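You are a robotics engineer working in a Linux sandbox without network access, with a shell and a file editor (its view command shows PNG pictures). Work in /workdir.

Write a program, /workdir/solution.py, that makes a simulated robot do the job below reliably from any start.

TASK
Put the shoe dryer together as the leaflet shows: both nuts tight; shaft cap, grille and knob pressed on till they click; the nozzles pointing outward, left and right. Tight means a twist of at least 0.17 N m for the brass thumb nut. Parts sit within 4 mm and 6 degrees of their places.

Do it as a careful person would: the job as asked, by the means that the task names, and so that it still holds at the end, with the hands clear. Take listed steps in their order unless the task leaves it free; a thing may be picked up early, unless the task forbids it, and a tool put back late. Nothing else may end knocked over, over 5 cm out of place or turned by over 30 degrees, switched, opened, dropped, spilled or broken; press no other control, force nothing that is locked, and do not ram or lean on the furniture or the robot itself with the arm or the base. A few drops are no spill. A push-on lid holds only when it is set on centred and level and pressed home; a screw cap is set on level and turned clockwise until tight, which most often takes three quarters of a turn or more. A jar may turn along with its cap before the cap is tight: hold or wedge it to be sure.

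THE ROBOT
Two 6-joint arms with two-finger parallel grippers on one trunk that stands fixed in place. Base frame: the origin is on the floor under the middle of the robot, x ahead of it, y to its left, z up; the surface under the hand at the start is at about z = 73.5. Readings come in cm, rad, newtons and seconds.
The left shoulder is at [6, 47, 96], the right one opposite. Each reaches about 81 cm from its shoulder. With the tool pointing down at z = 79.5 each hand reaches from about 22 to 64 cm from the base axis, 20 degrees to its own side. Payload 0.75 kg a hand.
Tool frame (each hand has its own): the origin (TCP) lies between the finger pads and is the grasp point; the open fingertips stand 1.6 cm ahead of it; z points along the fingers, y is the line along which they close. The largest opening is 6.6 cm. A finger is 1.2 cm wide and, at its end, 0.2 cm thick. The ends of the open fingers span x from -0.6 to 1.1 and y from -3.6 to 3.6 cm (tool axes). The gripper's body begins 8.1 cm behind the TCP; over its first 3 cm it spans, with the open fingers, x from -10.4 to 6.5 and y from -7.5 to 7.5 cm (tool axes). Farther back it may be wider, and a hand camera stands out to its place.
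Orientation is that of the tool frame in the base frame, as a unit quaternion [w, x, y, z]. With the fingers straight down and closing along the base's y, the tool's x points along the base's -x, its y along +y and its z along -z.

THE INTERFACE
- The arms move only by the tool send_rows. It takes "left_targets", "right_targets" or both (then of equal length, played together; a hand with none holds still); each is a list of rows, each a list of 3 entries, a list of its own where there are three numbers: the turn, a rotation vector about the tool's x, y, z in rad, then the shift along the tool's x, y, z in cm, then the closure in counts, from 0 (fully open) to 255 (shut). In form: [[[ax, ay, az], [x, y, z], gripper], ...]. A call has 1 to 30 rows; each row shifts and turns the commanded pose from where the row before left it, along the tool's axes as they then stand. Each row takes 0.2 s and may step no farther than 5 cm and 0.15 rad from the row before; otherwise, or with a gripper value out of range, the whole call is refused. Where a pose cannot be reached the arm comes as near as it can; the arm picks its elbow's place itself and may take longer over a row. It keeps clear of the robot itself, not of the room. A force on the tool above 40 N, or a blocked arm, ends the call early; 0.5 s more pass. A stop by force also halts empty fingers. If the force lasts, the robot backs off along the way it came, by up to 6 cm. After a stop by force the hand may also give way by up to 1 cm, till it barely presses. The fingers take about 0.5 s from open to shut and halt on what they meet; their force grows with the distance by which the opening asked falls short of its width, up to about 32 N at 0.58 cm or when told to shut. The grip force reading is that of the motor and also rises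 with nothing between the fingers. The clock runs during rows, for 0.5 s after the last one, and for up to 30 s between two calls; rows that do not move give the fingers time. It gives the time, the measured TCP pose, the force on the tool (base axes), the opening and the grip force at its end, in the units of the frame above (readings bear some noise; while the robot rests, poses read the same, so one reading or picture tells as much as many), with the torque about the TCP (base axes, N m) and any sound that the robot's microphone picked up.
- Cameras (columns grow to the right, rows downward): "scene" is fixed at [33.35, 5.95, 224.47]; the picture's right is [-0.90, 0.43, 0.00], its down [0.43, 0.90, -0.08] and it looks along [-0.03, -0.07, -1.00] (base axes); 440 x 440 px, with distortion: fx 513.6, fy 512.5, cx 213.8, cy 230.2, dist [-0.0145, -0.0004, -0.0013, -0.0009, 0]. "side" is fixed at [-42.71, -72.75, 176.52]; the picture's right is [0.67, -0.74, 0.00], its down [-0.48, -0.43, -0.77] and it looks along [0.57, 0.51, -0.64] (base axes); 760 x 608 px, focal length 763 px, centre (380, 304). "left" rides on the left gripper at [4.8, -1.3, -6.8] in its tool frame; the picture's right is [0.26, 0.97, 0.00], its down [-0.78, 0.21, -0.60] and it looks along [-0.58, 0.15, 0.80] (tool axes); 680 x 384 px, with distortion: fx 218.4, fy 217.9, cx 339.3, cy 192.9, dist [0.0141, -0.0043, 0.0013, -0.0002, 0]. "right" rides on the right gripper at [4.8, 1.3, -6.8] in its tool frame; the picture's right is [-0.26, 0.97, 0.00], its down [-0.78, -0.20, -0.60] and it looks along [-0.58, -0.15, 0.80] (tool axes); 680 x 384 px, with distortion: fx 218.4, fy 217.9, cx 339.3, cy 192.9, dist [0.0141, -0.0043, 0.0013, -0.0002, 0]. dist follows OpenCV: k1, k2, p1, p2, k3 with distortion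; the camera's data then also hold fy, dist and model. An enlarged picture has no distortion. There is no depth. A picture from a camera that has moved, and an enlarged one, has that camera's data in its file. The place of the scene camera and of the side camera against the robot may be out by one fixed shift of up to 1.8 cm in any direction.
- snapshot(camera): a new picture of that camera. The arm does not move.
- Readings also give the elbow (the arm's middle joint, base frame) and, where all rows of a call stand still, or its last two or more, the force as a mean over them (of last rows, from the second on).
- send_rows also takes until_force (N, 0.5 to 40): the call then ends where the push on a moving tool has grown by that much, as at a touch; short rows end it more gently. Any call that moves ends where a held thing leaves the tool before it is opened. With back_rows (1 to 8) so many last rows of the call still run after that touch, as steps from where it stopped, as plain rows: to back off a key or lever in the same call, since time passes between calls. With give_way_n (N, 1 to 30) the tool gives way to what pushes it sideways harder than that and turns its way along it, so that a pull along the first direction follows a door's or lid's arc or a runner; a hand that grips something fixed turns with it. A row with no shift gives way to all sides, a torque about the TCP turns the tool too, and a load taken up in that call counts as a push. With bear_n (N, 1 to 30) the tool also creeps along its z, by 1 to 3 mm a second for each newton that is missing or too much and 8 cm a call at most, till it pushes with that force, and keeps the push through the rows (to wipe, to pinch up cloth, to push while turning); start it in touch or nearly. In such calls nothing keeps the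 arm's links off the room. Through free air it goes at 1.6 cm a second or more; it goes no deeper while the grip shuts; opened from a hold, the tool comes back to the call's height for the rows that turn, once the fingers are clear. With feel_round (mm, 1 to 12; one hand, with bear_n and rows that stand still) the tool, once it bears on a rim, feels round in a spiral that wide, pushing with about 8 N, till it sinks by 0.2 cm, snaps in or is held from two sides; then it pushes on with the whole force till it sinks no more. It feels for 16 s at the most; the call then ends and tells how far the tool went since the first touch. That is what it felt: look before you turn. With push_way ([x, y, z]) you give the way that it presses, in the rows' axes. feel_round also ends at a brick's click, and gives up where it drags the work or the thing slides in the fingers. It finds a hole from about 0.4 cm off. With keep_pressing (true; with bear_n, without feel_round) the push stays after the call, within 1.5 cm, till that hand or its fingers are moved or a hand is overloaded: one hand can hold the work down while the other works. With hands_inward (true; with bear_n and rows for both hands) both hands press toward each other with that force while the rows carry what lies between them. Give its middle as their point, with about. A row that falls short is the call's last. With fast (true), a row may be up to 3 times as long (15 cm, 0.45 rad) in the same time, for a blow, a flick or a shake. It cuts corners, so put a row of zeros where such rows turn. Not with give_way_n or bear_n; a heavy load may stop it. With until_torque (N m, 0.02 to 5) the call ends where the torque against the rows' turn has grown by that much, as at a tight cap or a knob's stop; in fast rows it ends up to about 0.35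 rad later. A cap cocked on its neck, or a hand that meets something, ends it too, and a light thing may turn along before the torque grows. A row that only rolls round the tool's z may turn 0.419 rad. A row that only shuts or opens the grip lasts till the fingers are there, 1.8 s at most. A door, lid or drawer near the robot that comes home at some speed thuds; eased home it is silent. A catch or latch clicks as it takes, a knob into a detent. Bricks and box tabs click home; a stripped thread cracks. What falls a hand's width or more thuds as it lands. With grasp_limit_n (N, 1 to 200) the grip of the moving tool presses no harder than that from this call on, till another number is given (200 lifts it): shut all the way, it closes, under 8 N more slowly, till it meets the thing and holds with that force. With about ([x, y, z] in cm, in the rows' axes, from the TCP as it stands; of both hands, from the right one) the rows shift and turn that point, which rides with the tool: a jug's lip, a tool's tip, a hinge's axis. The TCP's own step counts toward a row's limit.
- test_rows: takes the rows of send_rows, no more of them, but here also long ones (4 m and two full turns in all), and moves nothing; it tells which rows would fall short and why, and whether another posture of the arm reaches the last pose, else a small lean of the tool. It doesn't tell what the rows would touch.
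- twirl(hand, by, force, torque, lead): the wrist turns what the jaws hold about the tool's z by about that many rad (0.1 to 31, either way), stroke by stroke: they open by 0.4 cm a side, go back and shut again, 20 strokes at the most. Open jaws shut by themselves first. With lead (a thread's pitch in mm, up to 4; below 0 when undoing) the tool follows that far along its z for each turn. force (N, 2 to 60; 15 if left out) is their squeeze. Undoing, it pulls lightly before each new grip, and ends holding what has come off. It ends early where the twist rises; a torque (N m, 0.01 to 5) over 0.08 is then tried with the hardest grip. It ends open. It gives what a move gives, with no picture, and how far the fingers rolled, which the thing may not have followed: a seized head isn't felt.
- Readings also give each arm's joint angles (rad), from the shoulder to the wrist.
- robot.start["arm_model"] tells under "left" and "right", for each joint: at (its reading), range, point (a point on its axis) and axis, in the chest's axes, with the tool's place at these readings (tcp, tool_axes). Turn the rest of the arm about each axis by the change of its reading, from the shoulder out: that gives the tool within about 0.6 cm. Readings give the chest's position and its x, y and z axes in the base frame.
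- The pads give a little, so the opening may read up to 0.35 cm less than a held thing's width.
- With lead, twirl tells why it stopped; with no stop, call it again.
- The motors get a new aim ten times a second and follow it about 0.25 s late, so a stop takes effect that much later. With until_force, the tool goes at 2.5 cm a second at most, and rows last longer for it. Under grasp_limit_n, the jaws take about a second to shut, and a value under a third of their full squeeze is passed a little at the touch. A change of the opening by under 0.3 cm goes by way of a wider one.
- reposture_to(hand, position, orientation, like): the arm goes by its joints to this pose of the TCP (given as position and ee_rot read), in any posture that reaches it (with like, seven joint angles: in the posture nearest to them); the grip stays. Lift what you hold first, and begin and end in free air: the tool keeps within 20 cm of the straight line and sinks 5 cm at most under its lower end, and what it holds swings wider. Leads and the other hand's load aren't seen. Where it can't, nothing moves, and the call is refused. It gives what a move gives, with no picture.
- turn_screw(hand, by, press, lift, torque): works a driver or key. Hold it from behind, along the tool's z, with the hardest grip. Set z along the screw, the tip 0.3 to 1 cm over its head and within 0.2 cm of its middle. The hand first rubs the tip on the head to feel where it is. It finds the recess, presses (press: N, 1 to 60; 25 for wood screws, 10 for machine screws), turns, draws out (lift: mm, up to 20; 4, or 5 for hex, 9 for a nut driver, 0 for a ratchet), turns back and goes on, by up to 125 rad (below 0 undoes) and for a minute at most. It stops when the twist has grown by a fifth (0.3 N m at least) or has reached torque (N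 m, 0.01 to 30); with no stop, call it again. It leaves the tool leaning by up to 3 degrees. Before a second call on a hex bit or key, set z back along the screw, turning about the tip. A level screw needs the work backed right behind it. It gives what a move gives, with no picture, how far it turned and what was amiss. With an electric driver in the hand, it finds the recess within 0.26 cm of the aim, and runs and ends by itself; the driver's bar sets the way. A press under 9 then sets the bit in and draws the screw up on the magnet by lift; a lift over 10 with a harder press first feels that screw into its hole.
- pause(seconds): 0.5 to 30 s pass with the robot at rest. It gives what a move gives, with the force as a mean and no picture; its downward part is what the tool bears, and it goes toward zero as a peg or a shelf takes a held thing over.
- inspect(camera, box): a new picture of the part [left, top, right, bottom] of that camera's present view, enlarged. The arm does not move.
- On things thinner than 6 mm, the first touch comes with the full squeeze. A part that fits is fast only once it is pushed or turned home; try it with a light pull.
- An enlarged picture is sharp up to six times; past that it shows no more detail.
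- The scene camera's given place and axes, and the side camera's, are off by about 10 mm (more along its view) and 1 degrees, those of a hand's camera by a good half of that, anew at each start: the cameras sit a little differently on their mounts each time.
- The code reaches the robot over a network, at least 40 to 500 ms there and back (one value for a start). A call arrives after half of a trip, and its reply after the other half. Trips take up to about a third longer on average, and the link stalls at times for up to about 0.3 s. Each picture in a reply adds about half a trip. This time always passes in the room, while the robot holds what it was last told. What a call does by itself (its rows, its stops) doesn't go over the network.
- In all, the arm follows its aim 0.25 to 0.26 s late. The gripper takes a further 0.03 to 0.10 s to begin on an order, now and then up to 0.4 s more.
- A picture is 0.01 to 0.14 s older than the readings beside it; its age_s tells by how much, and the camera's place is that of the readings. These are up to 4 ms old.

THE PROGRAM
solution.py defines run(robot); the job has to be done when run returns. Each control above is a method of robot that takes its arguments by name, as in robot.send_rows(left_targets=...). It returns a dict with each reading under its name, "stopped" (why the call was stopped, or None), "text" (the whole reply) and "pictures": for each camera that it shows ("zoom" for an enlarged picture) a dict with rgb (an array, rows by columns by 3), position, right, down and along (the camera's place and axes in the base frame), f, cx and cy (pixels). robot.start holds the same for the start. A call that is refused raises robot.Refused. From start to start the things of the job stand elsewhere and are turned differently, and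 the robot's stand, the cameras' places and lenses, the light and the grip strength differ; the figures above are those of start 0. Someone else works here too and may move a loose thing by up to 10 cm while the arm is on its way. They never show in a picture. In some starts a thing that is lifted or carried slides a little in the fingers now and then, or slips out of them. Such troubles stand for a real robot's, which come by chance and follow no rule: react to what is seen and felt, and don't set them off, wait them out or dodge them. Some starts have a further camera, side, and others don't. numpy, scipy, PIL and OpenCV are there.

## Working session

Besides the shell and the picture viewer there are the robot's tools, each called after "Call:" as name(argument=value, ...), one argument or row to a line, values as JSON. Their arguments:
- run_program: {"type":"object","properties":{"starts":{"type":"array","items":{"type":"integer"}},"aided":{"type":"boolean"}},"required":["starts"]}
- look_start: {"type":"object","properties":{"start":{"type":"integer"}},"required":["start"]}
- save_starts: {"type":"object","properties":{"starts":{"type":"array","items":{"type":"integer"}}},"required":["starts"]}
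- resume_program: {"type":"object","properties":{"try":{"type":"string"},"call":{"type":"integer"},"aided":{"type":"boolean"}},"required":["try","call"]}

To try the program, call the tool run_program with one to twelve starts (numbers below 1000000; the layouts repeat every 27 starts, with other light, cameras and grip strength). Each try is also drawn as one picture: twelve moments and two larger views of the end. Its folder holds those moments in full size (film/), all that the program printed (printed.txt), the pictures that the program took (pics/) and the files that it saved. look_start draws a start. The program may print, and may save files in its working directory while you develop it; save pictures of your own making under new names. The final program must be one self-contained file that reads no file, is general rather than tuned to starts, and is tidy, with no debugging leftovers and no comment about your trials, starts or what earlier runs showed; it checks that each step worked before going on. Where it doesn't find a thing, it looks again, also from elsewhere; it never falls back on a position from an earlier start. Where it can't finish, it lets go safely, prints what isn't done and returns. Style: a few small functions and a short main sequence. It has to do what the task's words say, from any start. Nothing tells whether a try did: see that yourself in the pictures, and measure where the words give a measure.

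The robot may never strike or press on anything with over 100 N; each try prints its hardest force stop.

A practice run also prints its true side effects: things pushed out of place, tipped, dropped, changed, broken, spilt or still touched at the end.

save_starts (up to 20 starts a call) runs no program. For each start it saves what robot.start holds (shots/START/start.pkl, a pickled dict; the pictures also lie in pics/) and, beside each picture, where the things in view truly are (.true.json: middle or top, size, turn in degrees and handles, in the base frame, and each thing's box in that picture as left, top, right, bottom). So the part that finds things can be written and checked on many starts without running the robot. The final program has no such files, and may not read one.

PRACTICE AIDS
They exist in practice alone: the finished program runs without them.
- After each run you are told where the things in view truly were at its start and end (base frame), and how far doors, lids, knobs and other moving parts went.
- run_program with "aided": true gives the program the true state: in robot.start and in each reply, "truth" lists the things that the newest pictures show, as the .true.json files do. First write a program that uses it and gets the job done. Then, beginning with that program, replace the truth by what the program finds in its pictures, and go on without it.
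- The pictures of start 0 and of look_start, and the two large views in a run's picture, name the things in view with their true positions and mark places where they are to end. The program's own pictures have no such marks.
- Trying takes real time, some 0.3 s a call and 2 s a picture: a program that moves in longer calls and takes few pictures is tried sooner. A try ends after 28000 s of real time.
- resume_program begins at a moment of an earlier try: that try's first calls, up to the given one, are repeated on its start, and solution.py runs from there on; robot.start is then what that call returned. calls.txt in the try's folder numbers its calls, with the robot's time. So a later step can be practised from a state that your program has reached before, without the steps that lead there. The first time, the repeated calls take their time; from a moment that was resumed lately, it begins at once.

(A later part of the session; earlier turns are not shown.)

Call:
run_program(
  starts=[352,354,355,357,360,364,365,367,370,373,376,377],
  aided=true,
)

```text
start 352: the program ran to its end; ended at 1572 s after 1203 calls; force stops 0; side effects: none; picture: runs/040_start352/film.png
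truly, at the start (base frame, cm): dryer housing middle [49.8, -9.2, 77.5], turned -94.0 degrees; yellow fan wheel middle [35.2, -9.5, 74.6], turned 17.0 degrees; blue filter middle [34.8, 35.3, 76.5], turned -16.0 degrees; green charcoal pot middle [34.4, 12.9, 75.6], turned 128.0 degrees; blue filter middle [33.6, 31.0, 76.5], turned -16.0 degrees; green charcoal pot middle [35.0, -0.7, 75.6], turned 81.0 degrees; dryer lid middle [51.3, 22.3, 74.8], turned -84.0 degrees; long air tube middle [70.7, -29.1, 80.6], turned -62.0 degrees; orange nozzle middle [29.8, -22.5, 77.1], turned -119.0 degrees; long air tube middle [63.6, -36.4, 80.6], turned -44.0 degrees; orange nozzle middle [39.8, -36.7, 77.1], turned 97.0 degrees; short air tube middle [73.1, -46.0, 77.6], turned 122.0 degrees; orange nozzle middle [48.2, -39.5, 77.9], turned -19.0 degrees; short air tube middle [64.2, -24.1, 77.6], turned 5.0 degrees; orange nozzle middle [46.9, -64.5, 75.0], turned -57.0 degrees; red shaft cap middle [29.1, -2.9, 74.2], turned 136.0 degrees
truly, at the end (base frame, cm): dryer housing middle [40.4, -11.6, 77.5], turned -96.0 degrees; yellow fan wheel middle [40.4, -11.7, 76.6], turned 69.0 degrees; blue filter middle [40.1, -15.8, 76.7], turned 174.0 degrees; green charcoal pot middle [39.6, -20.8, 76.4], turned 152.0 degrees; blue filter middle [41.0, -7.5, 76.7], turned 174.0 degrees; green charcoal pot middle [41.5, -2.5, 76.4], turned 69.0 degrees; dryer lid middle [40.5, -11.7, 81.0], turned -95.0 degrees; long air tube middle [43.6, -22.1, 87.2], turned -156.0 degrees; orange nozzle middle [43.5, -23.5, 95.7], turned -96.0 degrees; long air tube middle [45.5, -1.9, 87.2], turned -7.0 degrees; orange nozzle middle [45.7, -0.5, 95.7], turned 84.0 degrees; short air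 tube middle [35.7, -21.4, 84.2], turned 86.0 degrees; orange nozzle middle [37.7, 0.3, 89.7], turned 85.0 degrees; short air tube middle [37.5, -1.1, 84.2], turned -30.0 degrees; orange nozzle middle [35.6, -22.8, 89.7], turned -94.0 degrees; red shaft cap middle [40.4, -11.6, 78.5], turned 106.0 degrees

start 354: the program ran to its end; ended at 1729 s after 1313 calls; force stops 0; side effects: none; picture: runs/040_start354/film.png
truly, at the start (base frame, cm): dryer housing middle [52.5, 1.6, 77.5], turned 120.0 degrees; yellow fan wheel middle [31.6, 9.8, 74.6], turned -140.0 degrees; blue filter middle [37.2, 45.6, 76.5], turned -26.0 degrees; green charcoal pot middle [30.0, 26.3, 75.6], turned -149.0 degrees; blue filter middle [35.3, 41.6, 76.5], turned -26.0 degrees; green charcoal pot middle [37.7, 22.4, 75.6], turned 60.0 degrees; dryer lid middle [54.0, 34.5, 74.8], turned -76.0 degrees; long air tube middle [35.2, -29.0, 80.6], turned -83.0 degrees; orange nozzle middle [49.3, -18.9, 77.9], turned -180.0 degrees; long air tube middle [36.2, -40.0, 80.6], turned 172.0 degrees; orange nozzle middle [40.7, -20.3, 77.1], turned 17.0 degrees; short air tube middle [41.7, -49.5, 77.6], turned 134.0 degrees; orange nozzle middle [49.1, -30.0, 77.9], turned -180.0 degrees; short air tube middle [53.3, -47.1, 77.6], turned 151.0 degrees; orange nozzle middle [67.2, -37.1, 77.1], turned -159.0 degrees; red shaft cap middle [35.9, -3.6, 74.2], turned 23.0 degrees
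truly, at the end (base frame, cm): dryer housing middle [42.7, 3.5, 77.5], turned 121.0 degrees; yellow fan wheel middle [42.7, 3.5, 76.6], turned 51.0 degrees; blue filter middle [44.9, -0.1, 76.7], turned 31.0 degrees; green charcoal pot middle [47.5, -4.4, 76.4], turned -94.0 degrees; blue filter middle [40.4, 7.1, 76.7], turned 32.0 degrees; green charcoal pot middle [37.9, 11.4, 76.4], turned -89.0 degrees; dryer lid middle [42.7, 3.4, 81.0], turned 122.0 degrees; long air tube middle [44.6, -7.3, 87.2], turned -172.0 degrees; orange nozzle middle [33.1, 11.2, 95.7], turned 123.0 degrees; long air tube middle [33.9, 10.1, 87.2], turned 126.0 degrees; orange nozzle middle [40.0, 15.5, 89.7], turned 119.0 degrees; short air tube middle [51.4, -3.1, 84.2], turned 44.0 degrees; orange nozzle middle [52.0, -4.4, 89.7], turned -60.0 degrees; short air tube middle [40.7, 14.2, 84.2], turned 110.0 degrees; orange nozzle middle [45.4, -8.4, 95.7], turned -58.0 degrees; red shaft cap middle [42.7, 3.5, 78.5], turned 54.0 degrees

start 355: the program ran to its end; ended at 2212 s after 1222 calls; force stops 0; side effects: none; picture: runs/040_start355/film.png
truly, at the start (base frame, cm): dryer housing middle [39.2, -9.2, 77.5], turned 177.0 degrees; yellow fan wheel middle [20.2, 11.9, 74.6], turned -35.0 degrees; blue filter middle [31.8, 35.6, 76.5], turned -11.0 degrees; green charcoal pot middle [29.5, 19.9, 75.6], turned 97.0 degrees; blue filter middle [31.0, 31.3, 76.5], turned -11.0 degrees; green charcoal pot middle [25.8, 3.9, 75.6], turned -8.0 degrees; dryer lid middle [48.0, 17.5, 74.8], turned 82.0 degrees; long air tube middle [52.6, -31.3, 80.6], turned 72.0 degrees; orange nozzle middle [36.6, -22.4, 77.1], turned -26.0 degrees; long air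 tube middle [58.7, -25.6, 80.6], turned 166.0 degrees; orange nozzle middle [36.4, -31.1, 77.1], turned 34.0 degrees; short air tube middle [68.0, -45.9, 77.6], turned 96.0 degrees; orange nozzle middle [55.3, -40.7, 77.1], turned 159.0 degrees; short air tube middle [27.8, -32.6, 77.6], turned -144.0 degrees; orange nozzle middle [37.4, -42.7, 77.1], turned 124.0 degrees; red shaft cap middle [34.8, 11.6, 74.2], turned -166.0 degrees
truly, at the end (base frame, cm): dryer housing middle [39.2, -9.1, 77.5], turned 175.0 degrees; yellow fan wheel middle [39.2, -9.1, 76.6], turned 39.0 degrees; blue filter middle [43.5, -9.6, 76.7], turned 85.0 degrees; green charcoal pot middle [30.1, -8.4, 76.4], turned -166.0 degrees; blue filter middle [35.1, -8.7, 76.7], turned -95.0 degrees; green charcoal pot middle [48.4, -9.9, 76.4], turned -116.0 degrees; dryer lid middle [39.2, -9.1, 81.0], turned 174.0 degrees; long air tube middle [49.0, -14.0, 87.2], turned -47.0 degrees; orange nozzle middle [27.4, -11.8, 95.7], turned 173.0 degrees; long air tube middle [28.7, -12.0, 87.2], turned -21.0 degrees; orange nozzle middle [50.4, -14.1, 95.7], turned -5.0 degrees; short air tube middle [29.5, -4.0, 84.2], turned -91.0 degrees; orange nozzle middle [28.1, -3.9, 89.7], turned 173.0 degrees; short air tube middle [49.8, -6.0, 84.2], turned 29.0 degrees; orange nozzle middle [51.2, -6.2, 89.7], turned -6.0 degrees; red shaft cap middle [39.2, -9.1, 78.5], turned -138.0 degrees

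start 357: the program ran to its end; ended at 1908 s after 1242 calls; force stops 0; side effects: none; picture: runs/040_start357/film.png
truly, at the start (base frame, cm): dryer housing middle [44.0, 1.5, 77.5], turned -90.0 degrees; yellow fan wheel middle [26.2, 14.9, 74.6], turned 82.0 degrees; blue filter middle [30.2, 41.4, 76.5], turned -15.0 degrees; green charcoal pot middle [27.5, 2.4, 75.6], turned -58.0 degrees; blue filter middle [29.1, 37.2, 76.5], turned -15.0 degrees; green charcoal pot middle [34.1, 21.6, 75.6], turned -165.0 degrees; dryer lid middle [50.6, 34.9, 74.8], turned -92.0 degrees; long air tube middle [56.7, -17.8, 80.6], turned 94.0 degrees; orange nozzle middle [34.5, -16.5, 77.1], turned 162.0 degrees; long air tube middle [52.4, -25.9, 80.6], turned -149.0 degrees; orange nozzle middle [43.2, -23.3, 77.9], turned -52.0 degrees; short air tube middle [30.2, -6.9, 77.6], turned -105.0 degrees; orange nozzle middle [34.8, -40.2, 77.1], turned -100.0 degrees; short air tube middle [56.2, 1.0, 77.6], turned 105.0 degrees; orange nozzle middle [56.3, -42.9, 77.1], turned 152.0 degrees; red shaft cap middle [56.4, 17.6, 74.2], turned -141.0 degrees
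truly, at the end (base frame, cm): dryer housing middle [34.7, 1.3, 77.5], turned -92.0 degrees; yellow fan wheel middle [34.7, 1.3, 76.6], turned 70.0 degrees; blue filter middle [34.8, 5.6, 76.7], turned 178.0 degrees; green charcoal pot middle [34.5, -7.8, 76.4], turned -150.0 degrees; blue filter middle [34.6, -2.9, 76.7], turned -2.0 degrees; green charcoal pot middle [34.9, 10.6, 76.4], turned 14.0 degrees; dryer lid middle [34.7, 1.3, 81.0], turned -92.0 degrees; long air tube middle [38.4, -9.0, 87.2], turned 63.0 degrees; orange nozzle middle [30.4, -10.0, 89.7], turned -91.0 degrees; long air tube middle [39.0, 11.4, 87.2], turned -179.0 degrees; orange nozzle middle [31.1, 13.0, 89.7], turned 88.0 degrees; short air tube middle [31.1, 11.6, 84.2], turned 118.0 degrees; orange nozzle middle [39.1, 12.8, 95.7], turned 88.0 degrees; short air tube middle [30.4, -8.7, 84.2], turned 100.0 degrees; orange nozzle middle [38.4, -10.3, 95.7], turned -92.0 degrees; red shaft cap middle [34.7, 1.3, 78.5], turned -174.0 degrees

start 360: the program ran to its end; ended at 1798 s after 1251 calls; force stops 0; side effects: none; picture: runs/040_start360/film.png
truly, at the start (base frame, cm): dryer housing middle [46.5, -4.7, 77.5], turned 92.0 degrees; yellow fan wheel middle [28.3, 0.7, 74.6], turned -73.0 degrees; blue filter middle [28.3, 37.9, 76.5], turned 11.0 degrees; green charcoal pot middle [24.1, -11.9, 75.6], turned 153.0 degrees; blue filter middle [29.1, 33.6, 76.5], turned 11.0 degrees; green charcoal pot middle [31.8, 25.7, 75.6], turned -125.0 degrees; dryer lid middle [44.8, 31.5, 74.8], turned -85.0 degrees; long air tube middle [57.4, -36.2, 80.6], turned -136.0 degrees; orange nozzle middle [37.6, -23.9, 77.1], turned -48.0 degrees; long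 air tube middle [50.7, -53.3, 80.6], turned 50.0 degrees; orange nozzle middle [33.8, -31.4, 77.1], turned -174.0 degrees; short air tube middle [50.2, -25.2, 77.6], turned 119.0 degrees; orange nozzle middle [43.5, -35.2, 77.9], turned -147.0 degrees; short air tube middle [27.8, -39.7, 77.6], turned -15.0 degrees; orange nozzle middle [58.1, -45.9, 75.0], turned -25.0 degrees; red shaft cap middle [26.3, 21.1, 74.2], turned -14.0 degrees
truly, at the end (base frame, cm): dryer housing middle [33.4, -3.1, 77.5], turned 92.0 degrees; yellow fan wheel middle [33.4, -3.1, 76.6], turned 130.0 degrees; blue filter middle [33.3, 1.2, 76.7], turned -178.0 degrees; blue filter middle [33.5, -7.3, 76.7], turned 2.0 degrees; green charcoal pot middle [32.9, 6.1, 76.4], turned 99.0 degrees; dryer lid middle [33.3, -3.0, 81.0], turned 92.0 degrees; long air tube middle [29.5, -13.4, 87.2], turned -43.0 degrees; orange nozzle middle [37.7, -14.4, 89.7], turned -88.0 degrees; long air tube middle [29.0, 7.0, 87.2], turned 95.0 degrees; orange nozzle middle [29.6, -14.9, 95.7], turned -88.0 degrees; short air tube middle [37.7, -13.1, 84.2], turned -72.0 degrees; orange nozzle middle [36.9, 8.7, 89.7], turned 92.0 degrees; short air tube middle [37.0, 7.3, 84.2], turned -24.0 degrees; orange nozzle middle [28.9, 8.5, 95.7], turned 92.0 degrees; red shaft cap middle [33.4, -3.1, 78.5], turned -53.0 degrees; brass thumb nut middle [39.0, -2.9, 80.8], turned 141.0 degrees

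start 364: the program ran to its end; ended at 1669 s after 1252 calls; force stops 0; side effects: none; picture: runs/040_start364/film.png
truly, at the start (base frame, cm): dryer housing middle [44.0, 6.5, 77.5], turned -90.0 degrees; yellow fan wheel middle [30.0, 15.7, 74.6], turned 117.0 degrees; blue filter middle [31.7, 45.5, 76.5], turned 1.0 degrees; green charcoal pot middle [26.6, 28.8, 75.6], turned 112.0 degrees; blue filter middle [31.8, 41.1, 76.5], turned 1.0 degrees; green charcoal pot middle [25.2, 55.3, 75.6], turned -169.0 degrees; dryer lid middle [47.1, 39.7, 74.8], turned -99.0 degrees; long air tube middle [49.5, -38.2, 80.6], turned -166.0 degrees; orange nozzle middle [57.4, -16.0, 75.0], turned 49.0 degrees; long air tube middle [52.1, -43.6, 80.6], turned 2.0 degrees; orange nozzle middle [29.6, -13.4, 77.1], turned -18.0 degrees; short air tube middle [54.6, 2.1, 77.6], turned 174.0 degrees; orange nozzle middle [31.4, -33.7, 77.1], turned 123.0 degrees; short air tube middle [24.8, -31.8, 77.6], turned 52.0 degrees; orange nozzle middle [35.5, -35.3, 75.8], turned -79.0 degrees; red shaft cap middle [54.5, -10.5, 74.2], turned 80.0 degrees
truly, at the end (base frame, cm): dryer housing middle [31.4, 7.0, 77.5], turned -88.0 degrees; yellow fan wheel middle [31.4, 6.9, 76.6], turned 105.0 degrees; blue filter middle [31.3, 11.2, 76.7], turned 2.0 degrees; green charcoal pot middle [31.8, -2.2, 76.4], turned -66.0 degrees; blue filter middle [31.6, 2.8, 76.7], turned 2.0 degrees; green charcoal pot middle [31.1, 16.1, 76.4], turned 105.0 degrees; dryer lid middle [31.5, 6.9, 81.0], turned -88.0 degrees; long air tube middle [35.8, -3.2, 87.2], turned 106.0 degrees; orange nozzle middle [35.3, 18.7, 95.7], turned 90.0 degrees; long air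 tube middle [35.2, 17.3, 87.2], turned -24.0 degrees; orange nozzle middle [27.2, 18.4, 89.7], turned 91.0 degrees; short air tube middle [27.2, 17.1, 84.2], turned -173.0 degrees; orange nozzle middle [27.8, -4.7, 89.7], turned -88.0 degrees; short air tube middle [27.8, -3.3, 84.2], turned 42.0 degrees; orange nozzle middle [35.9, -4.6, 95.7], turned -89.0 degrees; red shaft cap middle [31.4, 7.0, 78.5], turned 130.0 degrees

start 365: the program ran to its end; ended at 1873 s after 1375 calls; force stops 0; side effects: none; picture: runs/040_start365/film.png
truly, at the start (base frame, cm): dryer housing middle [48.0, -9.9, 77.5], turned -89.0 degrees; yellow fan wheel middle [32.7, -5.5, 74.6], turned 93.0 degrees; blue filter middle [41.9, 26.4, 76.5], turned -18.0 degrees; green charcoal pot middle [31.9, 8.3, 75.6], turned 66.0 degrees; blue filter middle [40.5, 22.2, 76.5], turned -18.0 degrees; green charcoal pot middle [60.9, -10.0, 75.6], turned -149.0 degrees; dryer lid middle [54.7, 20.1, 74.8], turned -89.0 degrees; long air tube middle [72.8, -44.0, 80.6], turned 14.0 degrees; orange nozzle middle [40.6, -33.8, 77.1], turned 5.0 degrees; long air tube middle [66.2, -26.5, 80.6], turned 54.0 degrees; orange nozzle middle [65.5, -39.6, 75.4], turned -22.0 degrees; short air tube middle [58.8, -31.3, 77.6], turned 178.0 degrees; orange nozzle middle [42.8, -45.3, 77.1], turned -154.0 degrees; short air tube middle [29.2, -33.7, 77.6], turned -13.0 degrees; orange nozzle middle [33.6, -41.4, 77.1], turned 108.0 degrees; red shaft cap middle [32.3, 24.3, 74.2], turned -130.0 degrees
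truly, at the end (base frame, cm): dryer housing middle [37.1, -10.4, 77.5], turned -88.0 degrees; yellow fan wheel middle [37.1, -10.4, 76.6], turned 79.0 degrees; blue filter middle [37.1, -6.3, 76.7], turned 2.0 degrees; green charcoal pot middle [36.9, -1.2, 76.4], turned 55.0 degrees; blue filter middle [37.3, -14.7, 76.7], turned -178.0 degrees; green charcoal pot middle [37.4, -19.5, 76.4], turned 103.0 degrees; dryer lid middle [37.2, -10.5, 81.0], turned -88.0 degrees; long air tube middle [41.6, -20.5, 87.2], turned -74.0 degrees; orange nozzle middle [32.9, 1.1, 89.7], turned 94.0 degrees; long air tube middle [40.9, -0.1, 87.2], turned 25.0 degrees; orange nozzle middle [33.7, -22.2, 89.7], turned -86.0 degrees; short air tube middle [33.6, -20.8, 84.2], turned 168.0 degrees; orange nozzle middle [41.6, -21.9, 95.7], turned -89.0 degrees; short air tube middle [32.9, -0.4, 84.2], turned -102.0 degrees; orange nozzle middle [40.8, 1.3, 95.7], turned 92.0 degrees; red shaft cap middle [37.1, -10.5, 78.4], turned -133.0 degrees

start 367: the program ran to its end; ended at 2129 s after 1520 calls; force stops 0; side effects: none; picture: runs/040_start367/film.png
truly, at the start (base frame, cm): dryer housing middle [54.9, 12.3, 77.5], turned -84.0 degrees; yellow fan wheel middle [40.3, 12.8, 74.6], turned 70.0 degrees; blue filter middle [38.4, 47.5, 76.5], turned 16.0 degrees; green charcoal pot middle [42.3, 58.0, 75.6], turned -175.0 degrees; blue filter middle [39.6, 43.3, 76.5], turned 16.0 degrees; green charcoal pot middle [35.8, -2.4, 75.6], turned -20.0 degrees; dryer lid middle [55.0, 45.6, 74.8], turned 84.0 degrees; long air tube middle [72.3, -7.6, 80.6], turned -132.0 degrees; orange nozzle middle [38.7, -13.4, 77.1], turned -1.0 degrees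; long air tube middle [49.6, -34.8, 80.6], turned -151.0 degrees; orange nozzle middle [64.6, -23.4, 75.0], turned -64.0 degrees; short air tube middle [42.4, 0.3, 77.6], turned 11.0 degrees; orange nozzle middle [40.3, -22.5, 77.1], turned -124.0 degrees; short air tube middle [62.2, -12.4, 77.6], turned 16.0 degrees; orange nozzle middle [33.2, -25.0, 77.1], turned -89.0 degrees; red shaft cap middle [43.4, 25.2, 74.2], turned 22.0 degrees
truly, at the end (base frame, cm): dryer housing middle [38.5, 10.4, 77.5], turned -83.0 degrees; yellow fan wheel middle [38.6, 10.4, 76.6], turned 70.0 degrees; blue filter middle [38.0, 14.6, 76.7], turned 7.0 degrees; green charcoal pot middle [39.8, 1.4, 76.4], turned 42.0 degrees; blue filter middle [39.2, 6.3, 76.7], turned 7.0 degrees; green charcoal pot middle [37.4, 19.5, 76.4], turned -110.0 degrees; dryer lid middle [38.6, 10.5, 81.0], turned -83.0 degrees; long air tube middle [43.9, 0.8, 87.2], turned 179.0 degrees; orange nozzle middle [33.2, 21.4, 89.7], turned 97.0 degrees; long air tube middle [41.3, 21.0, 87.2], turned 173.0 degrees; orange nozzle middle [36.1, -1.5, 89.7], turned -83.0 degrees; short air tube middle [33.3, 20.0, 84.2], turned -152.0 degrees; orange nozzle middle [41.0, 22.4, 95.7], turned 99.0 degrees; short air tube middle [35.9, -0.1, 84.2], turned -44.0 degrees; orange nozzle middle [44.0, -0.5, 95.7], turned -82.0 degrees; red shaft cap middle [38.5, 10.4, 78.5], turned 2.0 degrees

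start 370: the program ran to its end; ended at 1782 s after 1137 calls; force stops 0; side effects: none; picture: runs/040_start370/film.png
truly, at the start (base frame, cm): dryer housing middle [39.0, 6.5, 77.5], turned -90.0 degrees; yellow fan wheel middle [22.0, 19.4, 74.6], turned 95.0 degrees; blue filter middle [23.8, 40.2, 76.5], turned 3.0 degrees; green charcoal pot middle [22.0, 50.1, 75.6], turned 126.0 degrees; blue filter middle [24.0, 35.8, 76.5], turned 3.0 degrees; green charcoal pot middle [54.5, 6.5, 75.6], turned -73.0 degrees; dryer lid middle [42.3, 38.9, 74.8], turned -71.0 degrees; long air tube middle [50.2, -23.3, 80.6], turned 29.0 degrees; orange nozzle middle [53.0, -17.9, 75.0], turned -11.0 degrees; long air tube middle [21.3, -23.0, 80.6], turned 34.0 degrees; orange nozzle middle [37.3, -18.6, 77.9], turned 176.0 degrees; short air tube middle [28.6, -30.4, 77.6], turned -152.0 degrees; orange nozzle middle [36.8, -25.6, 77.9], turned 176.0 degrees; short air tube middle [56.2, -10.5, 77.6], turned -103.0 degrees; orange nozzle middle [46.2, -39.9, 77.1], turned -20.0 degrees; red shaft cap middle [20.3, -5.8, 74.2], turned 94.0 degrees
truly, at the end (base frame, cm): dryer housing middle [39.0, 6.6, 77.5], turned -90.0 degrees; yellow fan wheel middle [39.0, 6.6, 76.6], turned 74.0 degrees; blue filter middle [38.9, 10.7, 76.7], turned 0.0 degrees; green charcoal pot middle [39.1, -2.7, 76.4], turned -144.0 degrees; blue filter middle [39.1, 2.4, 76.7], turned -180.0 degrees; green charcoal pot middle [38.9, 15.8, 76.4], turned 22.0 degrees; dryer lid middle [38.9, 6.6, 81.0], turned -90.0 degrees; long air tube middle [43.0, 16.9, 87.2], turned -32.0 degrees; orange nozzle middle [35.0, -4.9, 89.7], turned -90.0 degrees; long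 air tube middle [42.9, -3.6, 87.2], turned 51.0 degrees; orange nozzle middle [35.1, 18.3, 89.7], turned 88.0 degrees; short air tube middle [34.9, -3.5, 84.2], turned -171.0 degrees; orange nozzle middle [43.0, 18.3, 95.7], turned 90.0 degrees; short air tube middle [35.0, 16.9, 84.2], turned 139.0 degrees; orange nozzle middle [43.0, -5.0, 95.7], turned -90.0 degrees; red shaft cap middle [39.0, 6.6, 78.5], turned -56.0 degrees

start 373: the program ran to its end; ended at 528 s after 418 calls; force stops 0; side effects: sd lid is still touched; picture: runs/040_start373/film.png
truly, at the start (base frame, cm): dryer housing middle [46.2, -8.3, 77.5], turned 179.0 degrees; yellow fan wheel middle [26.4, -0.1, 74.6], turned -58.0 degrees; blue filter middle [34.1, 29.5, 76.5], turned 0.0 degrees; green charcoal pot middle [31.5, 14.9, 75.6], turned 148.0 degrees; blue filter middle [34.0, 25.1, 76.5], turned 0.0 degrees; green charcoal pot middle [35.5, 7.2, 75.6], turned -153.0 degrees; dryer lid middle [50.8, 18.3, 74.8], turned -89.0 degrees; long air tube middle [52.2, -62.0, 80.6], turned 128.0 degrees; orange nozzle middle [36.8, -30.4, 77.1], turned 37.0 degrees; long air tube middle [54.5, -28.3, 80.6], turned 66.0 degrees; orange nozzle middle [50.5, -37.4, 77.1], turned 12.0 degrees; short air tube middle [53.2, -44.3, 77.6], turned -106.0 degrees; orange nozzle middle [33.1, -45.8, 77.1], turned -171.0 degrees; short air tube middle [33.9, -23.2, 77.6], turned -11.0 degrees; orange nozzle middle [31.8, -54.8, 77.1], turned -40.0 degrees; red shaft cap middle [25.3, 8.4, 74.2], turned 59.0 degrees
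truly, at the end (base frame, cm): dryer housing middle [39.3, -6.8, 77.5], turned 179.0 degrees; yellow fan wheel middle [39.3, -6.8, 76.6], turned -152.0 degrees; blue filter middle [35.1, -6.8, 76.7], turned -91.0 degrees; green charcoal pot middle [30.0, -6.5, 76.4], turned 74.0 degrees; blue filter middle [43.5, -6.8, 76.7], turned -91.0 degrees; green charcoal pot middle [48.5, -6.9, 76.4], turned 121.0 degrees; dryer lid middle [23.3, 76.9, 102.4], turned -72.0 degrees; long air tube middle [52.2, -62.0, 80.6], turned 128.0 degrees; orange nozzle middle [36.8, -30.4, 77.1], turned 37.0 degrees; long air tube middle [54.5, -28.3, 80.6], turned 66.0 degrees; orange nozzle middle [50.5, -37.4, 77.1], turned 12.0 degrees; short air tube middle [53.2, -44.3, 77.6], turned -106.0 degrees; orange nozzle middle [33.1, -45.8, 77.1], turned -171.0 degrees; short air tube middle [33.9, -23.2, 77.6], turned -11.0 degrees; orange nozzle middle [31.8, -54.8, 77.1], turned -40.0 degrees; red shaft cap middle [39.3, -6.8, 78.5], turned 119.0 degrees

start 376: the program ran to its end; ended at 2621 s after 1639 calls; force stops 0; side effects: none; picture: runs/040_start376/film.png
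truly, at the start (base frame, cm): dryer housing middle [58.9, -9.1, 77.5], turned -87.0 degrees; yellow fan wheel middle [36.9, 6.4, 74.6], turned -141.0 degrees; blue filter middle [47.0, 33.1, 76.5], turned -13.0 degrees; green charcoal pot middle [46.3, 16.3, 75.6], turned 156.0 degrees; blue filter middle [46.0, 28.8, 76.5], turned -13.0 degrees; green charcoal pot middle [38.2, -20.7, 75.6], turned 34.0 degrees; dryer lid middle [60.3, 25.9, 74.8], turned -91.0 degrees; long air tube middle [68.8, -56.6, 80.6], turned -113.0 degrees; orange nozzle middle [40.5, -30.3, 77.1], turned 6.0 degrees; long air tube middle [73.1, -48.2, 80.6], turned -136.0 degrees; orange nozzle middle [68.3, -38.1, 75.0], turned 24.0 degrees; short air tube middle [71.9, -24.4, 77.6], turned 160.0 degrees; orange nozzle middle [44.7, -37.3, 77.1], turned 69.0 degrees; short air tube middle [65.0, -43.9, 77.6], turned 82.0 degrees; orange nozzle middle [41.5, -56.5, 77.1], turned 97.0 degrees; red shaft cap middle [39.9, -6.1, 74.2], turned -147.0 degrees
truly, at the end (base frame, cm): dryer housing middle [41.9, -9.7, 77.5], turned -89.0 degrees; yellow fan wheel middle [41.9, -9.8, 76.6], turned 163.0 degrees; blue filter middle [42.0, -13.9, 76.7], turned -179.0 degrees; green charcoal pot middle [42.0, -18.8, 76.4], turned 73.0 degrees; blue filter middle [41.8, -5.6, 76.7], turned -179.0 degrees; green charcoal pot middle [41.8, -0.5, 76.4], turned -134.0 degrees; dryer lid middle [41.9, -9.7, 81.0], turned -89.0 degrees; long air tube middle [45.7, 0.7, 87.2], turned -70.0 degrees; orange nozzle middle [38.2, -21.4, 89.7], turned -90.0 degrees; long air tube middle [46.1, -19.7, 87.2], turned 146.0 degrees; orange nozzle middle [46.1, -21.1, 95.7], turned -90.0 degrees; short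 air tube middle [38.2, -19.9, 84.2], turned 93.0 degrees; orange nozzle middle [45.7, 2.1, 95.7], turned 92.0 degrees; short air tube middle [37.7, 0.5, 84.2], turned 88.0 degrees; orange nozzle middle [37.7, 1.9, 89.7], turned 91.0 degrees; brass thumb nut middle [36.3, -9.8, 80.8], turned -38.0 degrees

start 377: the program ran to its end; ended at 1551 s after 1137 calls; force stops 0; side effects: none; picture: runs/040_start377/film.png
truly, at the start (base frame, cm): dryer housing middle [50.2, -4.3, 77.5], turned -174.0 degrees; yellow fan wheel middle [50.4, 10.8, 74.6], turned 176.0 degrees; blue filter middle [37.0, 30.7, 76.5], turned 26.0 degrees; green charcoal pot middle [58.3, 11.4, 75.6], turned 1.0 degrees; blue filter middle [38.9, 26.8, 76.5], turned 26.0 degrees; green charcoal pot middle [29.9, 27.3, 75.6], turned 74.0 degrees; dryer lid middle [57.7, 34.6, 74.8], turned -104.0 degrees; long air tube middle [46.1, -47.2, 80.6], turned -128.0 degrees; orange nozzle middle [35.5, -19.9, 77.1], turned 164.0 degrees; long air tube middle [59.8, -43.6, 80.6], turned -12.0 degrees; orange nozzle middle [55.4, -26.9, 77.1], turned 76.0 degrees; short air tube middle [30.9, -3.6, 77.6], turned -131.0 degrees; orange nozzle middle [47.1, -32.0, 77.9], turned 180.0 degrees; short air tube middle [66.6, -18.9, 77.6], turned -179.0 degrees; orange nozzle middle [37.7, -48.7, 75.0], turned -109.0 degrees; red shaft cap middle [38.6, 11.2, 74.2], turned -134.0 degrees
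truly, at the end (base frame, cm): dryer housing middle [44.6, -3.9, 77.5], turned -178.0 degrees; yellow fan wheel middle [44.7, -3.9, 76.6], turned 134.0 degrees; blue filter middle [48.9, -3.8, 76.7], turned -88.0 degrees; green charcoal pot middle [35.5, -4.2, 76.4], turned 48.0 degrees; blue filter middle [40.5, -4.1, 76.7], turned 92.0 degrees; green charcoal pot middle [53.9, -3.8, 76.4], turned -170.0 degrees; dryer lid middle [44.6, -3.9, 81.0], turned -179.0 degrees; long air tube middle [54.9, -7.6, 87.2], turned 138.0 degrees; orange nozzle middle [56.1, 0.4, 89.7], turned 2.0 degrees; long air tube middle [34.6, -8.2, 87.2], turned 169.0 degrees; orange nozzle middle [56.4, -7.7, 95.7], turned 1.0 degrees; short air tube middle [54.7, 0.3, 84.2], turned -81.0 degrees; orange nozzle middle [33.0, -0.1, 89.7], turned -179.0 degrees; short air tube middle [34.3, -0.1, 84.2], turned 128.0 degrees; orange nozzle middle [33.2, -8.1, 95.7], turned -180.0 degrees; red shaft cap middle [44.6, -4.0, 78.4], turned -88.0 degrees
```

```bash
cd /workdir; for d in runs/040_start*; do echo == $d; grep "^Trouble\|^Stopped\|Not done\|put together\|Error\|TIGHT \|AUDIT\|out of reach" $d/log.txt | cut -c1-190| uniq -c; grep "TEXT" $d/log.txt | sed 's/.*TEXT [0-9]* //' | cut -c1-40 | sort | uniq -c | grep heard | tr '\n' ' '; echo; done
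```

```text
== runs/040_start352
      1   TIGHT 2 39.8 [-0.04 -0.09 -0.05]
      1   TIGHT 2 38.8 [0.01 0.05 0.08]
      1 The shoe dryer is put together.
      3 heard: snap 
== runs/040_start354
      1   TIGHT 2 39.3 [-0.01 -0.   -0.04]
      1   TIGHT 2 38.3 [ 0.01 -0.1   0.2 ]
      1 The shoe dryer is put together.
      1 heard: pop       4 heard: snap 
== runs/040_start355
      1   TIGHT 2 38.9 [-0.01 -0.13 -0.06]
      1   TIGHT 2 38.7 [ 0.12 -0.15  0.05]
      1 Trouble: the knob is not where it was
      1 The shoe dryer is put together.
      1 heard: pop       4 heard: snap 
== runs/040_start357
      1   TIGHT 2 38.7 [ 0.01 -0.02  0.05]
      1   TIGHT 2 39.1 [ 0.01 -0.13  0.13]
      1 The shoe dryer is put together.
      3 heard: snap 
== runs/040_start360
      1 Trouble: the fan is not where it was
      1   TIGHT 2 38.6 [ 0.08 -0.12  0.07]
      1   TIGHT 2 38.8 [ 0.14 -0.06  0.03]
      1 The shoe dryer is put together.
      3 heard: snap 
== runs/040_start364
      1   TIGHT 2 38.3 [-0.06 -0.09  0.12]
      1   TIGHT 2 38.7 [-0.08 -0.02  0.07]
      1 The shoe dryer is put together.
      3 heard: snap 
== runs/040_start365
      1 Trouble: the grille is not where it was
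      1   TIGHT 2 38.7 [0.02 0.   0.15]
      1   TIGHT 2 38.5 [0.01 0.06 0.12]
      1 The shoe dryer is put together.
      1 heard: pop       4 heard: snap 
== runs/040_start367
      1   AUDIT housing [54.9 12.3 77.5] 0 1.4
      1   AUDIT fan [40.3 12.8 74.6] 0 1.3
      1   AUDIT filter [38.4 47.5 76.5] 0 1.7
      1   AUDIT pot [42.3 58.  75.6] 0 1.9
      1   AUDIT filter [39.6 43.3 76.5] 0 1.7
      1   AUDIT pot [35.8 -2.4 75.6] 0 1.2
      1   AUDIT lid [55.  45.6 74.8] 0 1.8
      1   AUDIT long tube [72.3 -7.6 80.6] 0 1.5
      1   AUDIT short tube [42.4  0.3 77.6] 0 1.2
      1   AUDIT short tube [ 62.2 -12.4  77.6] 0 1.3
      1   AUDIT cap [43.4 25.2 74.2] 0 1.5
      1   TIGHT 2 39.2 [-0.08 -0.14  0.08]
      1 Trouble: the nut is not in the fingers
      1   AUDIT housing [38.3 10.6 77.5] 0 1.3
      1   AUDIT fan [38.3 10.5 76.6] 0 1.3
      1   AUDIT filter [37.8 14.8 76.7] 0 1.4
      1   AUDIT pot [39.5  1.5 76.4] 0 1.2
      1   AUDIT filter [38.9  6.4 76.7] 0 1.2
      1   AUDIT pot [37.3 19.6 76.4] 0 1.2
      1   AUDIT lid [38.4 10.6 81. ] 0 1.3
      1   AUDIT long tube [72.3 -7.6 80.6] 0 1.5
      1   AUDIT short tube [ 62.2 -12.4  77.6] 0 1.3
      1   AUDIT cap [38.3 10.6 78.5] 0 1.3
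      1   TIGHT 2 39.2 [-0.1  -0.08  0.02]
      1 Trouble: the nozzle does not sit right
      1   AUDIT housing [38.5 10.4 77.5] 0 1.2
      1   AUDIT filter [38.  14.6 76.7] 0 1.3
      1   AUDIT pot [37.4 19.5 76.4] 0 1.3
      1   AUDIT lid [38.6 10.5 81. ] 0 1.2
      1   AUDIT long tube [41.3 21.  87.2] 0 1.3
      1   AUDIT short tube [33.4 20.1 84.2] 0 1.2
      1   AUDIT cap [38.5 10.4 78.5] 0 1.2
      1 The shoe dryer is put together.
      3 heard: snap 
== runs/040_start370
      1 Trouble: the filter does not sit right
      1   TIGHT 2 38.7 [-0.03 -0.01  0.19]
      1   TIGHT 2 39.0 [ 0.05 -0.08 -0.01]
      1 The shoe dryer is put together.
      3 heard: snap 
== runs/040_start373
      1 Trouble: the fan is not in the fingers
      1 Trouble: the lid does not go in
      1 ValueError: min() iterable argument is empty
      1 Stopped: min() iterable argument is empty
      2 Trouble: min() iterable argument is empty
      1 Not done: lid, nut, nut, grille, knob, long tube, long tube, short tube, short tube, nozzle, nozzle, nozzle, nozzle
      1 heard: snap       1 heard: thud 
== runs/040_start376
      1 Trouble: the filter does not go in
      1 Trouble: something keeps the filter off the table
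      1   TIGHT 2 38.5 [ 0.04 -0.13  0.05]
      1   TIGHT 2 38.8 [ 0.03 -0.06  0.03]
      1 The shoe dryer is put together.
      3 heard: snap 
== runs/040_start377
      1   TIGHT 2 38.8 [-0.05 -0.07  0.08]
      1   TIGHT 2 39.1 [ 0.08 -0.05  0.06]
      1 The shoe dryer is put together.
      2 heard: pop       5 heard: snap 
```

```bash
cd /workdir && awk '/MOVE lid/{f=1} f' runs/040_start373/log.txt | cut -c1-130 | head -170; grep SITE runs/040_start373/log.txt
```

```text
MOVE lid left True 2.7 [47.26  7.81 75.9 ] [ 0.16 -0.06 -0.98] [39.09 -6.8  79.7 ]
  travel left [28.9  -2.75 87.08] risk 0.9 25
  housing 0.6 510 [ 0.03 -0.03 -0.08] [-0.13 -0.02 -0.1 ]
     [o086] c338
  travel left [46.39  8.14 82.17] risk 0.6 17
  track lid 0.73 630 0.73 [-0.15  0.01 -0.08] [-0.08 -0.11 -0.14]
     [o087] c340
  track lid 0.73 613 0.73 [ 0.    0.01 -0.01] [ 0.02 -0.17  0.01]
     [o088] c342
   ease 1.6 left 0.12 [-3.7  3.2  1.6] None
  at pick [-0.03 -0.11  0.02]
  hold 0.56 367 2.5 [ 0.04 -0.14 -0.    0.19 -0.33  0.11]
     [o089] c348
  travel left [28.9  -2.82 86.92] risk 1.1 32
  hold 0.62 370 2.5 [-0.03  0.02  0.03  0.07 -0.02 -0.02]
     [o090] c351
  seat 0.58 65 [-0.04 -0.01 -0.  ] load off [-0.05 -0.17  5.23 -0.09 -0.93 -0.47]
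     [o091] c351
  hold 0.62 369 2.5 [ 0.01 -0.    0.    0.03 -0.01 -0.03]
     [o092] c353
  seat 0.57 13 [-0.   -0.19  0.  ] load off [ 0.18  0.36  2.36  0.26  0.19 -0.01]
     [o093] c353
      0 [0.18 0.36] 0.51 [-0.9  0.6  0.1] [-0.26 -0.19  0.01] [0. 0.]
      1 [0.16 0.44] 0.16 [-3.1  5.2 -1.3] [-0.4  -0.43 -0.12] [0. 0.]
      2 [0.06 0.11] 0.08 [-3.2  5.7 -1.2] [-0.4  -0.42 -0.23] [0. 0.]
      3 [-0.01  0.07] 0.11 [-2.1  6.  -2. ] [-0.39 -0.42 -0.23] [0. 0.]
      4 [-0.02 -0.03] 0.05 [-3.   5.5 -1.7] [-0.39 -0.42 -0.23] [0. 0.]
      5 [-0.02 -0.05] 0.05 [-2.   2.7  0.3] [-0.39 -0.42 -0.23] [0. 0.]
      6 [-0.   -0.08] 0.04 [-1.5  2.3 -0.3] [-0.29 -0.36 -0.23] [0. 0.]
      7 [ 0.04 -0.13] 0.02 [-0.9  0.6 -0.9] [-0.19 -0.3  -0.14] [0. 0.]
      8 [ 0.07 -0.17] 0.01 [ 0.1 -0.3  0.8] [-0.09 -0.24 -0.15] [0. 0.]
      9 [ 0.05 -0.18] -0.09 [ 0.6 -2.9  3.6] [-0.08 -0.24 -0.05] [0. 0.]
      10 [ 0.03 -0.16] -0.31 [ 2.  -4.3  4.1] [-0.04 -0.06  0.28] [0. 0.]
      11 [-0.   -0.09] -0.43 [ 2.7 -5.5  5. ] [ 0.06 -0.01  0.29] [0. 0.]
   lower [-0.   -0.    1.42] [ 2.7 -5.5  5. ]
   lower [-0.01  0.02  1.29] [-0.4 -3.6  5.4]
   press 6 1.21 [ 1.1 -2.4  5.7] [-0.32  1.01  0.71 -0.5   0.03  0.27]
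   press 8 1.23 [ 1.7 -1.4  5.7] [-0.29  1.19  0.6  -0.69  0.04  0.55]
   press 10 1.22 [ 1.8 -1.9  6. ] [-0.23  1.51  0.78 -0.66  0.08  0.43]
   press 12 1.09 [ 2.2 -3.4  7.1] [-0.26  1.95  0.86 -0.51  0.37 -0.02]
  hold 0.51 370 2.53 [-0.12  0.01 -0.45 -1.59  1.3   0.82]
     [o094] c370
   in 1.55 [-0.04  0.    1.  ]
  hold 0.63 370 2.52 [-0.03  0.02  0.1   0.05 -0.55 -0.05]
     [o095] c372
  seat 0.54 68 [-0.03  0.02 -0.  ] load off [ 0.14 -0.17  4.89 -0.2  -2.35 -0.15]
     [o096] c372
  hold 0.63 370 2.51 [ 0.02 -0.01  0.15  0.69 -0.   -0.1 ]
     [o097] c374
  seat 0.75 44 [-0.01 -0.15  0.  ] load off [0.18 0.12 2.51 0.13 0.51 0.04]
     [o098] c374
      0 [0.18 0.12] 0.66 [-0.5  0.7 -0.8] [-0.13 -0.51 -0.04] [0. 0.]
      1 [0.16 0.16] 0.37 [-0.5  2.2 -0.8] [-0.32 -0.63  0.08] [0. 0.]
      2 [0.12 0.14] 0.34 [ 0.7  0.4 -0.8] [-0.32 -0.63  0.08] [0. 0.]
      3 [0.06 0.18] 0.19 [-1.6  2.8 -1.6] [-0.41 -0.7  -0.06] [0. 0.]
      4 [-0.03  0.16] 0.09 [-0.9  3.3 -1.8] [-0.51 -0.76 -0.05] [0. 0.]
      5 [0.  0.1] 0.01 [-3.6  6.9 -1.2] [-0.42 -0.72 -0.31] [0. 0.]
      6 [0.01 0.07] 0.02 [-3.   7.   0.8] [-0.42 -0.72 -0.32] [0. 0.]
      7 [ 0.04 -0.01] -0.08 [-4.1  8.5  1.6] [-0.46 -0.89 -0.56] [0. 0.]
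      8 [ 0.08 -0.04] -0.0 [0.  2.8 1.7] [-0.45 -0.49 -0.75] [0. 0.]
      9 [ 0.09 -0.05] -0.0 [-2.4  6.7  2.4] [-0.35 -0.43 -0.76] [0. 0.]
      10 [ 0.11 -0.29] -0.03 [ 1.  -0.6  1.9] [-0.   -0.07 -0.53] [0. 0.]
      11 [ 0.06 -0.31] -0.24 [ 3.  -4.6  6. ] [ 0.11  0.01 -0.11] [0. 0.]
      12 [-0.03 -0.25] -0.52 [ 3.1 -6.3  5. ] [0.06 0.13 0.32] [ 0.04 -0.04]
   lower [-0.   -0.    1.33] [ 3.1 -6.3  5. ]
   press 6 1.37 [ 0.5 -1.7  2.7] [-0.3   0.49  0.6  -0.17 -0.23  0.04]
   press 8 1.35 [ 2.5 -4.6  5.3] [-0.35  0.87  0.88 -0.28  0.1   0.02]
   press 10 1.32 [-0.2 -1.9  7.3] [-0.37  1.21  0.7  -0.31  0.01  0.13]
   press 12 1.03 [ 1.8 -3.1  6.9] [-0.45  1.53  0.36 -0.5   0.86 -0.6 ]
  hold 0.5 370 2.56 [-0.03  0.01 -0.53 -2.18  1.75  0.35]
     [o099] c391
   in 1.55 [-0.06  0.    1.  ]
  hold 0.63 370 2.5 [ 0.03 -0.01  0.4   2.13 -0.65 -0.34]
     [o100] c393
  seat 0.53 61 [-0.04  0.01 -0.  ] load off [ 0.09 -0.24  4.26  0.47 -1.19 -0.37]
     [o101] c393
  hold 0.63 370 2.5 [ 0.   -0.    0.01  0.05 -0.   -0.01]
     [o102] c395
  seat 0.8 42 [-0.02 -0.2   0.  ] load off [ 0.22  0.21  2.8  -0.01 -0.03 -0.01]
     [o103] c395
      0 [0.22 0.21] 0.95 [ 0.  -1.7 -1.1] [0.01 0.03 0.01] [ 0.04 -0.04]
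      1 [0.23 0.19] 0.62 [ 0.3 -0.4 -0.9] [ 0.07 -0.08 -0.13] [ 0.04 -0.04]
      2 [0.18 0.16] 0.33 [-2.1  3.4 -0.7] [ 0.04 -0.24 -0.11] [ 0.04 -0.04]
      3 [0.03 0.08] 0.34 [-1.2  4.2 -1. ] [-0.01 -0.14 -0.02] [ 0.04 -0.04]
      4 [-0.05 -0.01] 0.19 [-3.   5.1 -1.7] [-0.05 -0.3  -0.1 ] [ 0.04 -0.04]
      5 [-0.05 -0.06] 0.08 [-2.8  5.5 -1.7] [-0.05 -0.3  -0.09] [ 0.04 -0.04]
      6 [-0.07 -0.06] 0.03 [-3.6  5.8 -1.7] [-0.05 -0.3  -0.09] [ 0.04 -0.04]
      7 [-0.06 -0.08] 0.02 [-2.1  4.5 -0.4] [-0.05 -0.3  -0.09] [ 0.04 -0.04]
      8 [-0.03 -0.12] 0.01 [-3.2  4.8  1.3] [-0.05 -0.3  -0.09] [ 0.04 -0.04]
      9 [ 0.02 -0.17] 0.03 [ 0.2  1.3 -1. ] [ 0.09 -0.08 -0.11] [ 0.04 -0.04]
      10 [ 0.05 -0.16] 0.0 [-1.7  1.8 -0.2] [ 0.15 -0.18 -0.01] [ 0.04 -0.04]
      11 [ 0.12 -0.25] -0.04 [ 0.6 -1.7  5.1] [0.45 0.01 0.13] [ 0.04 -0.04]
      12 [ 0.13 -0.27] -0.13 [ 2.  -5.2  4.5] [0.49 0.17 0.12] [0. 0.]
      13 [ 0.11 -0.24] -0.24 [ 2.1 -5.1  6.6] [0.6  0.24 0.38] [0. 0.]
      14 [ 0.03 -0.19] -0.24 [ 3.3 -8.1  6.1] [0.75 0.5  0.94] [0. 0.]
      15 [-0.03 -0.1 ] -0.27 [ 3.9 -7.3  5.8] [0.76 0.52 1.21] [-0.04  0.04]
   lower [-0.   -0.    1.58] [ 3.9 -7.3  5.8]
   press 6 1.58 [ 0.  -1.3  0.4] [-0.07  0.41  0.29 -0.06 -0.18 -0.52]
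   press 8 1.6 [ 2.1 -4.2  6.2] [-0.14  0.98  0.93 -0.24  0.35 -0.32]
   press 10 1.59 [ 0.2 -0.2  4.7] [-0.17  1.19  0.91 -0.29  0.04 -0.17]
   press 12 1.39 [ 2.3 -4.2  8.4] [-0.26  1.75  1.27 -0.2   0.53 -0.75]
  hold 0.51 376 2.53 [-0.07 -0.03 -0.14 -0.25  1.3   0.79]
     [o104] c415
   in 1.55 [-0.02 -0.    1.  ]
Trouble: the lid does not go in
Traceback (most recent call last):
  File "solution.py", line 2647, in run
    fill(cell, slot)
    ~~~~^^^^^^^^^^^^
  File "solution.py", line 2612, in fill
    persist(cell, step, lambda: is_done(cell.bench, slot), slot)
    ~~~~~~~^^^^^^^^^^^^^^^^^^^^^^^^^^^^^^^^^^^^^^^^^^^^^^^^^^^^^
  File "solution.py", line 2550, in persist
    recover(cell, lost, slot, troubles % 3 == 0)
    ~~~~~~~^^^^^^^^^^^^^^^^^^^^^^^^^^^^^^^^^^^^^
  File "solution.py", line 2536, in recover
    free_hands(cell)
    ~~~~~~~~~~^^^^^^
  File "solution.py", line 2509, in free_hands
    put_down(cell, arm, cell.bench.parking(arm.load, arm.chain, arm.held))
                        ~~~~~~~~~~~~~~~~~~^^^^^^^^^^^^^^^^^^^^^^^^^^^^^^^
  File "solution.py", line 1566, in parking
    return min(spots, key=lambda s: s[0] + efforts(chain, s[1] @ turns @ inv(held), terrain, opening(thing.kind)).min())[1]
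           ~~~^^^^^^^^^^^^^^^^^^^^^^^^^^^^^^^^^^^^^^^^^^^^^^^^^^^^^^^^^^^^^^^^^^^^^^^^^^^^^^^^^^^^^^^^^^^^^^^^^^^^^^^^^^
ValueError: min() iterable argument is empty
Stopped: min() iterable argument is empty
Trouble: min() iterable argument is empty
Trouble: min() iterable argument is empty
  travel left [ 24.  66. 106.] risk 1.5 43
Not done: lid, nut, nut, grille, knob, long tube, long tube, short tube, short tube, nozzle, nozzle, nozzle, nozzle
SITE [46.22 -8.35 73.7 ] [38.22 -6.35 73.7 ]
```

```bash
cd /workdir && rm -f v/a.png; python mm.py 680 2 040_start373:86,91,93,94,103,104; sed -n 1,144p src/b_models.py | grep -n -i "lid\|STUDS\|TIMER\|RIM\|DECK" | cut -c1-200
```

```text
5:FEET, RIM, DECK, SPIGOT = 0.2, 6.0, 6.4, 2.2
8:STUDS = [(0, 5.6), (0, -5.6)]
9:TIMER = (5.2, -5.2)
13:         "lid": circle(0.435, 0.4, -1).at((*TIMER, 0)), "nut": circle(0.32, 1.56, -1, 30),
15:PLATFORM = solid((-20, 17.5), (-61, 61), (76.8, 84.2)) + rod(9, 84.2, 100).at((6, 47, 0), (6, -47, 0))
28:    shape = rectangle(13.35, 7.45, 0.1, -1, 0.9, 0.5) + solid((-13.2, 13.2), (-7.2, 7.2), (0, 0.4))
30:        shape += solid((-13.0, 13.0), (k * 7.1, k * 7.5), (0.2, 5.85))
31:        shape += solid((k * 13.1, k * 13.5), (-7.0, 7.0), (0.2, 5.85))
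36:    """The studs and the timer's shaft."""
37:    return (pin(0.24, RIM, 7.85, 0.21, 0).at(*at_height(STUDS, 0))
38:            + pin(0.295, 5.2, 7.3, 0.21, -1).at((*TIMER, 0)))
45:    guide = path(at_height(corners, 3.4), 1) + solid((-0.75, 0.75), (2.75, 3.55), (0.4, 3.3))
50:            + (rod(0.79, 0.4, RIM, -1, 0.4) + circle(0.79, RIM)).at(*at_height(STUDS, 0))
54:def lid_shape():
56:    return (solid((-13.5, 13.5), (-7.5, 7.5), (0, 0.4)) + rectangle(13.5, 7.5, 0.4, 1, 0, 0.4)
57:            + circle(2.37, 0.4, -1) + circle(0.36, 0.4, -1).at(*at_height(STUDS, 0))
58:            + MARKS["lid"] + spigot.at(*at_height(SPIGOTS, 0)))
67:    half = window.at((0, 0, 0), (-3, 0, 0)) + face + end + solid((2.8, 3.2), (-0.4, 0.4), (0, 4.8))
68:    return (half.at((0, 0, 0, 0), (0, 0, 0, math.pi)) + solid((-3.2, 3.2), (-0.28, 0.28), (0, 4.8))
69:            + solid((-3.2, 3.2), (-0.4, 0.4), (4.38, 4.8)))
93:    "closed housing": box_shape() + pins_shape() + lid_shape().at((0, 0, RIM)),
94:    "lid": lid_shape(),
126:PALM_HULLS = [solid(*spans).hulls[0] for spans in PALM]
```

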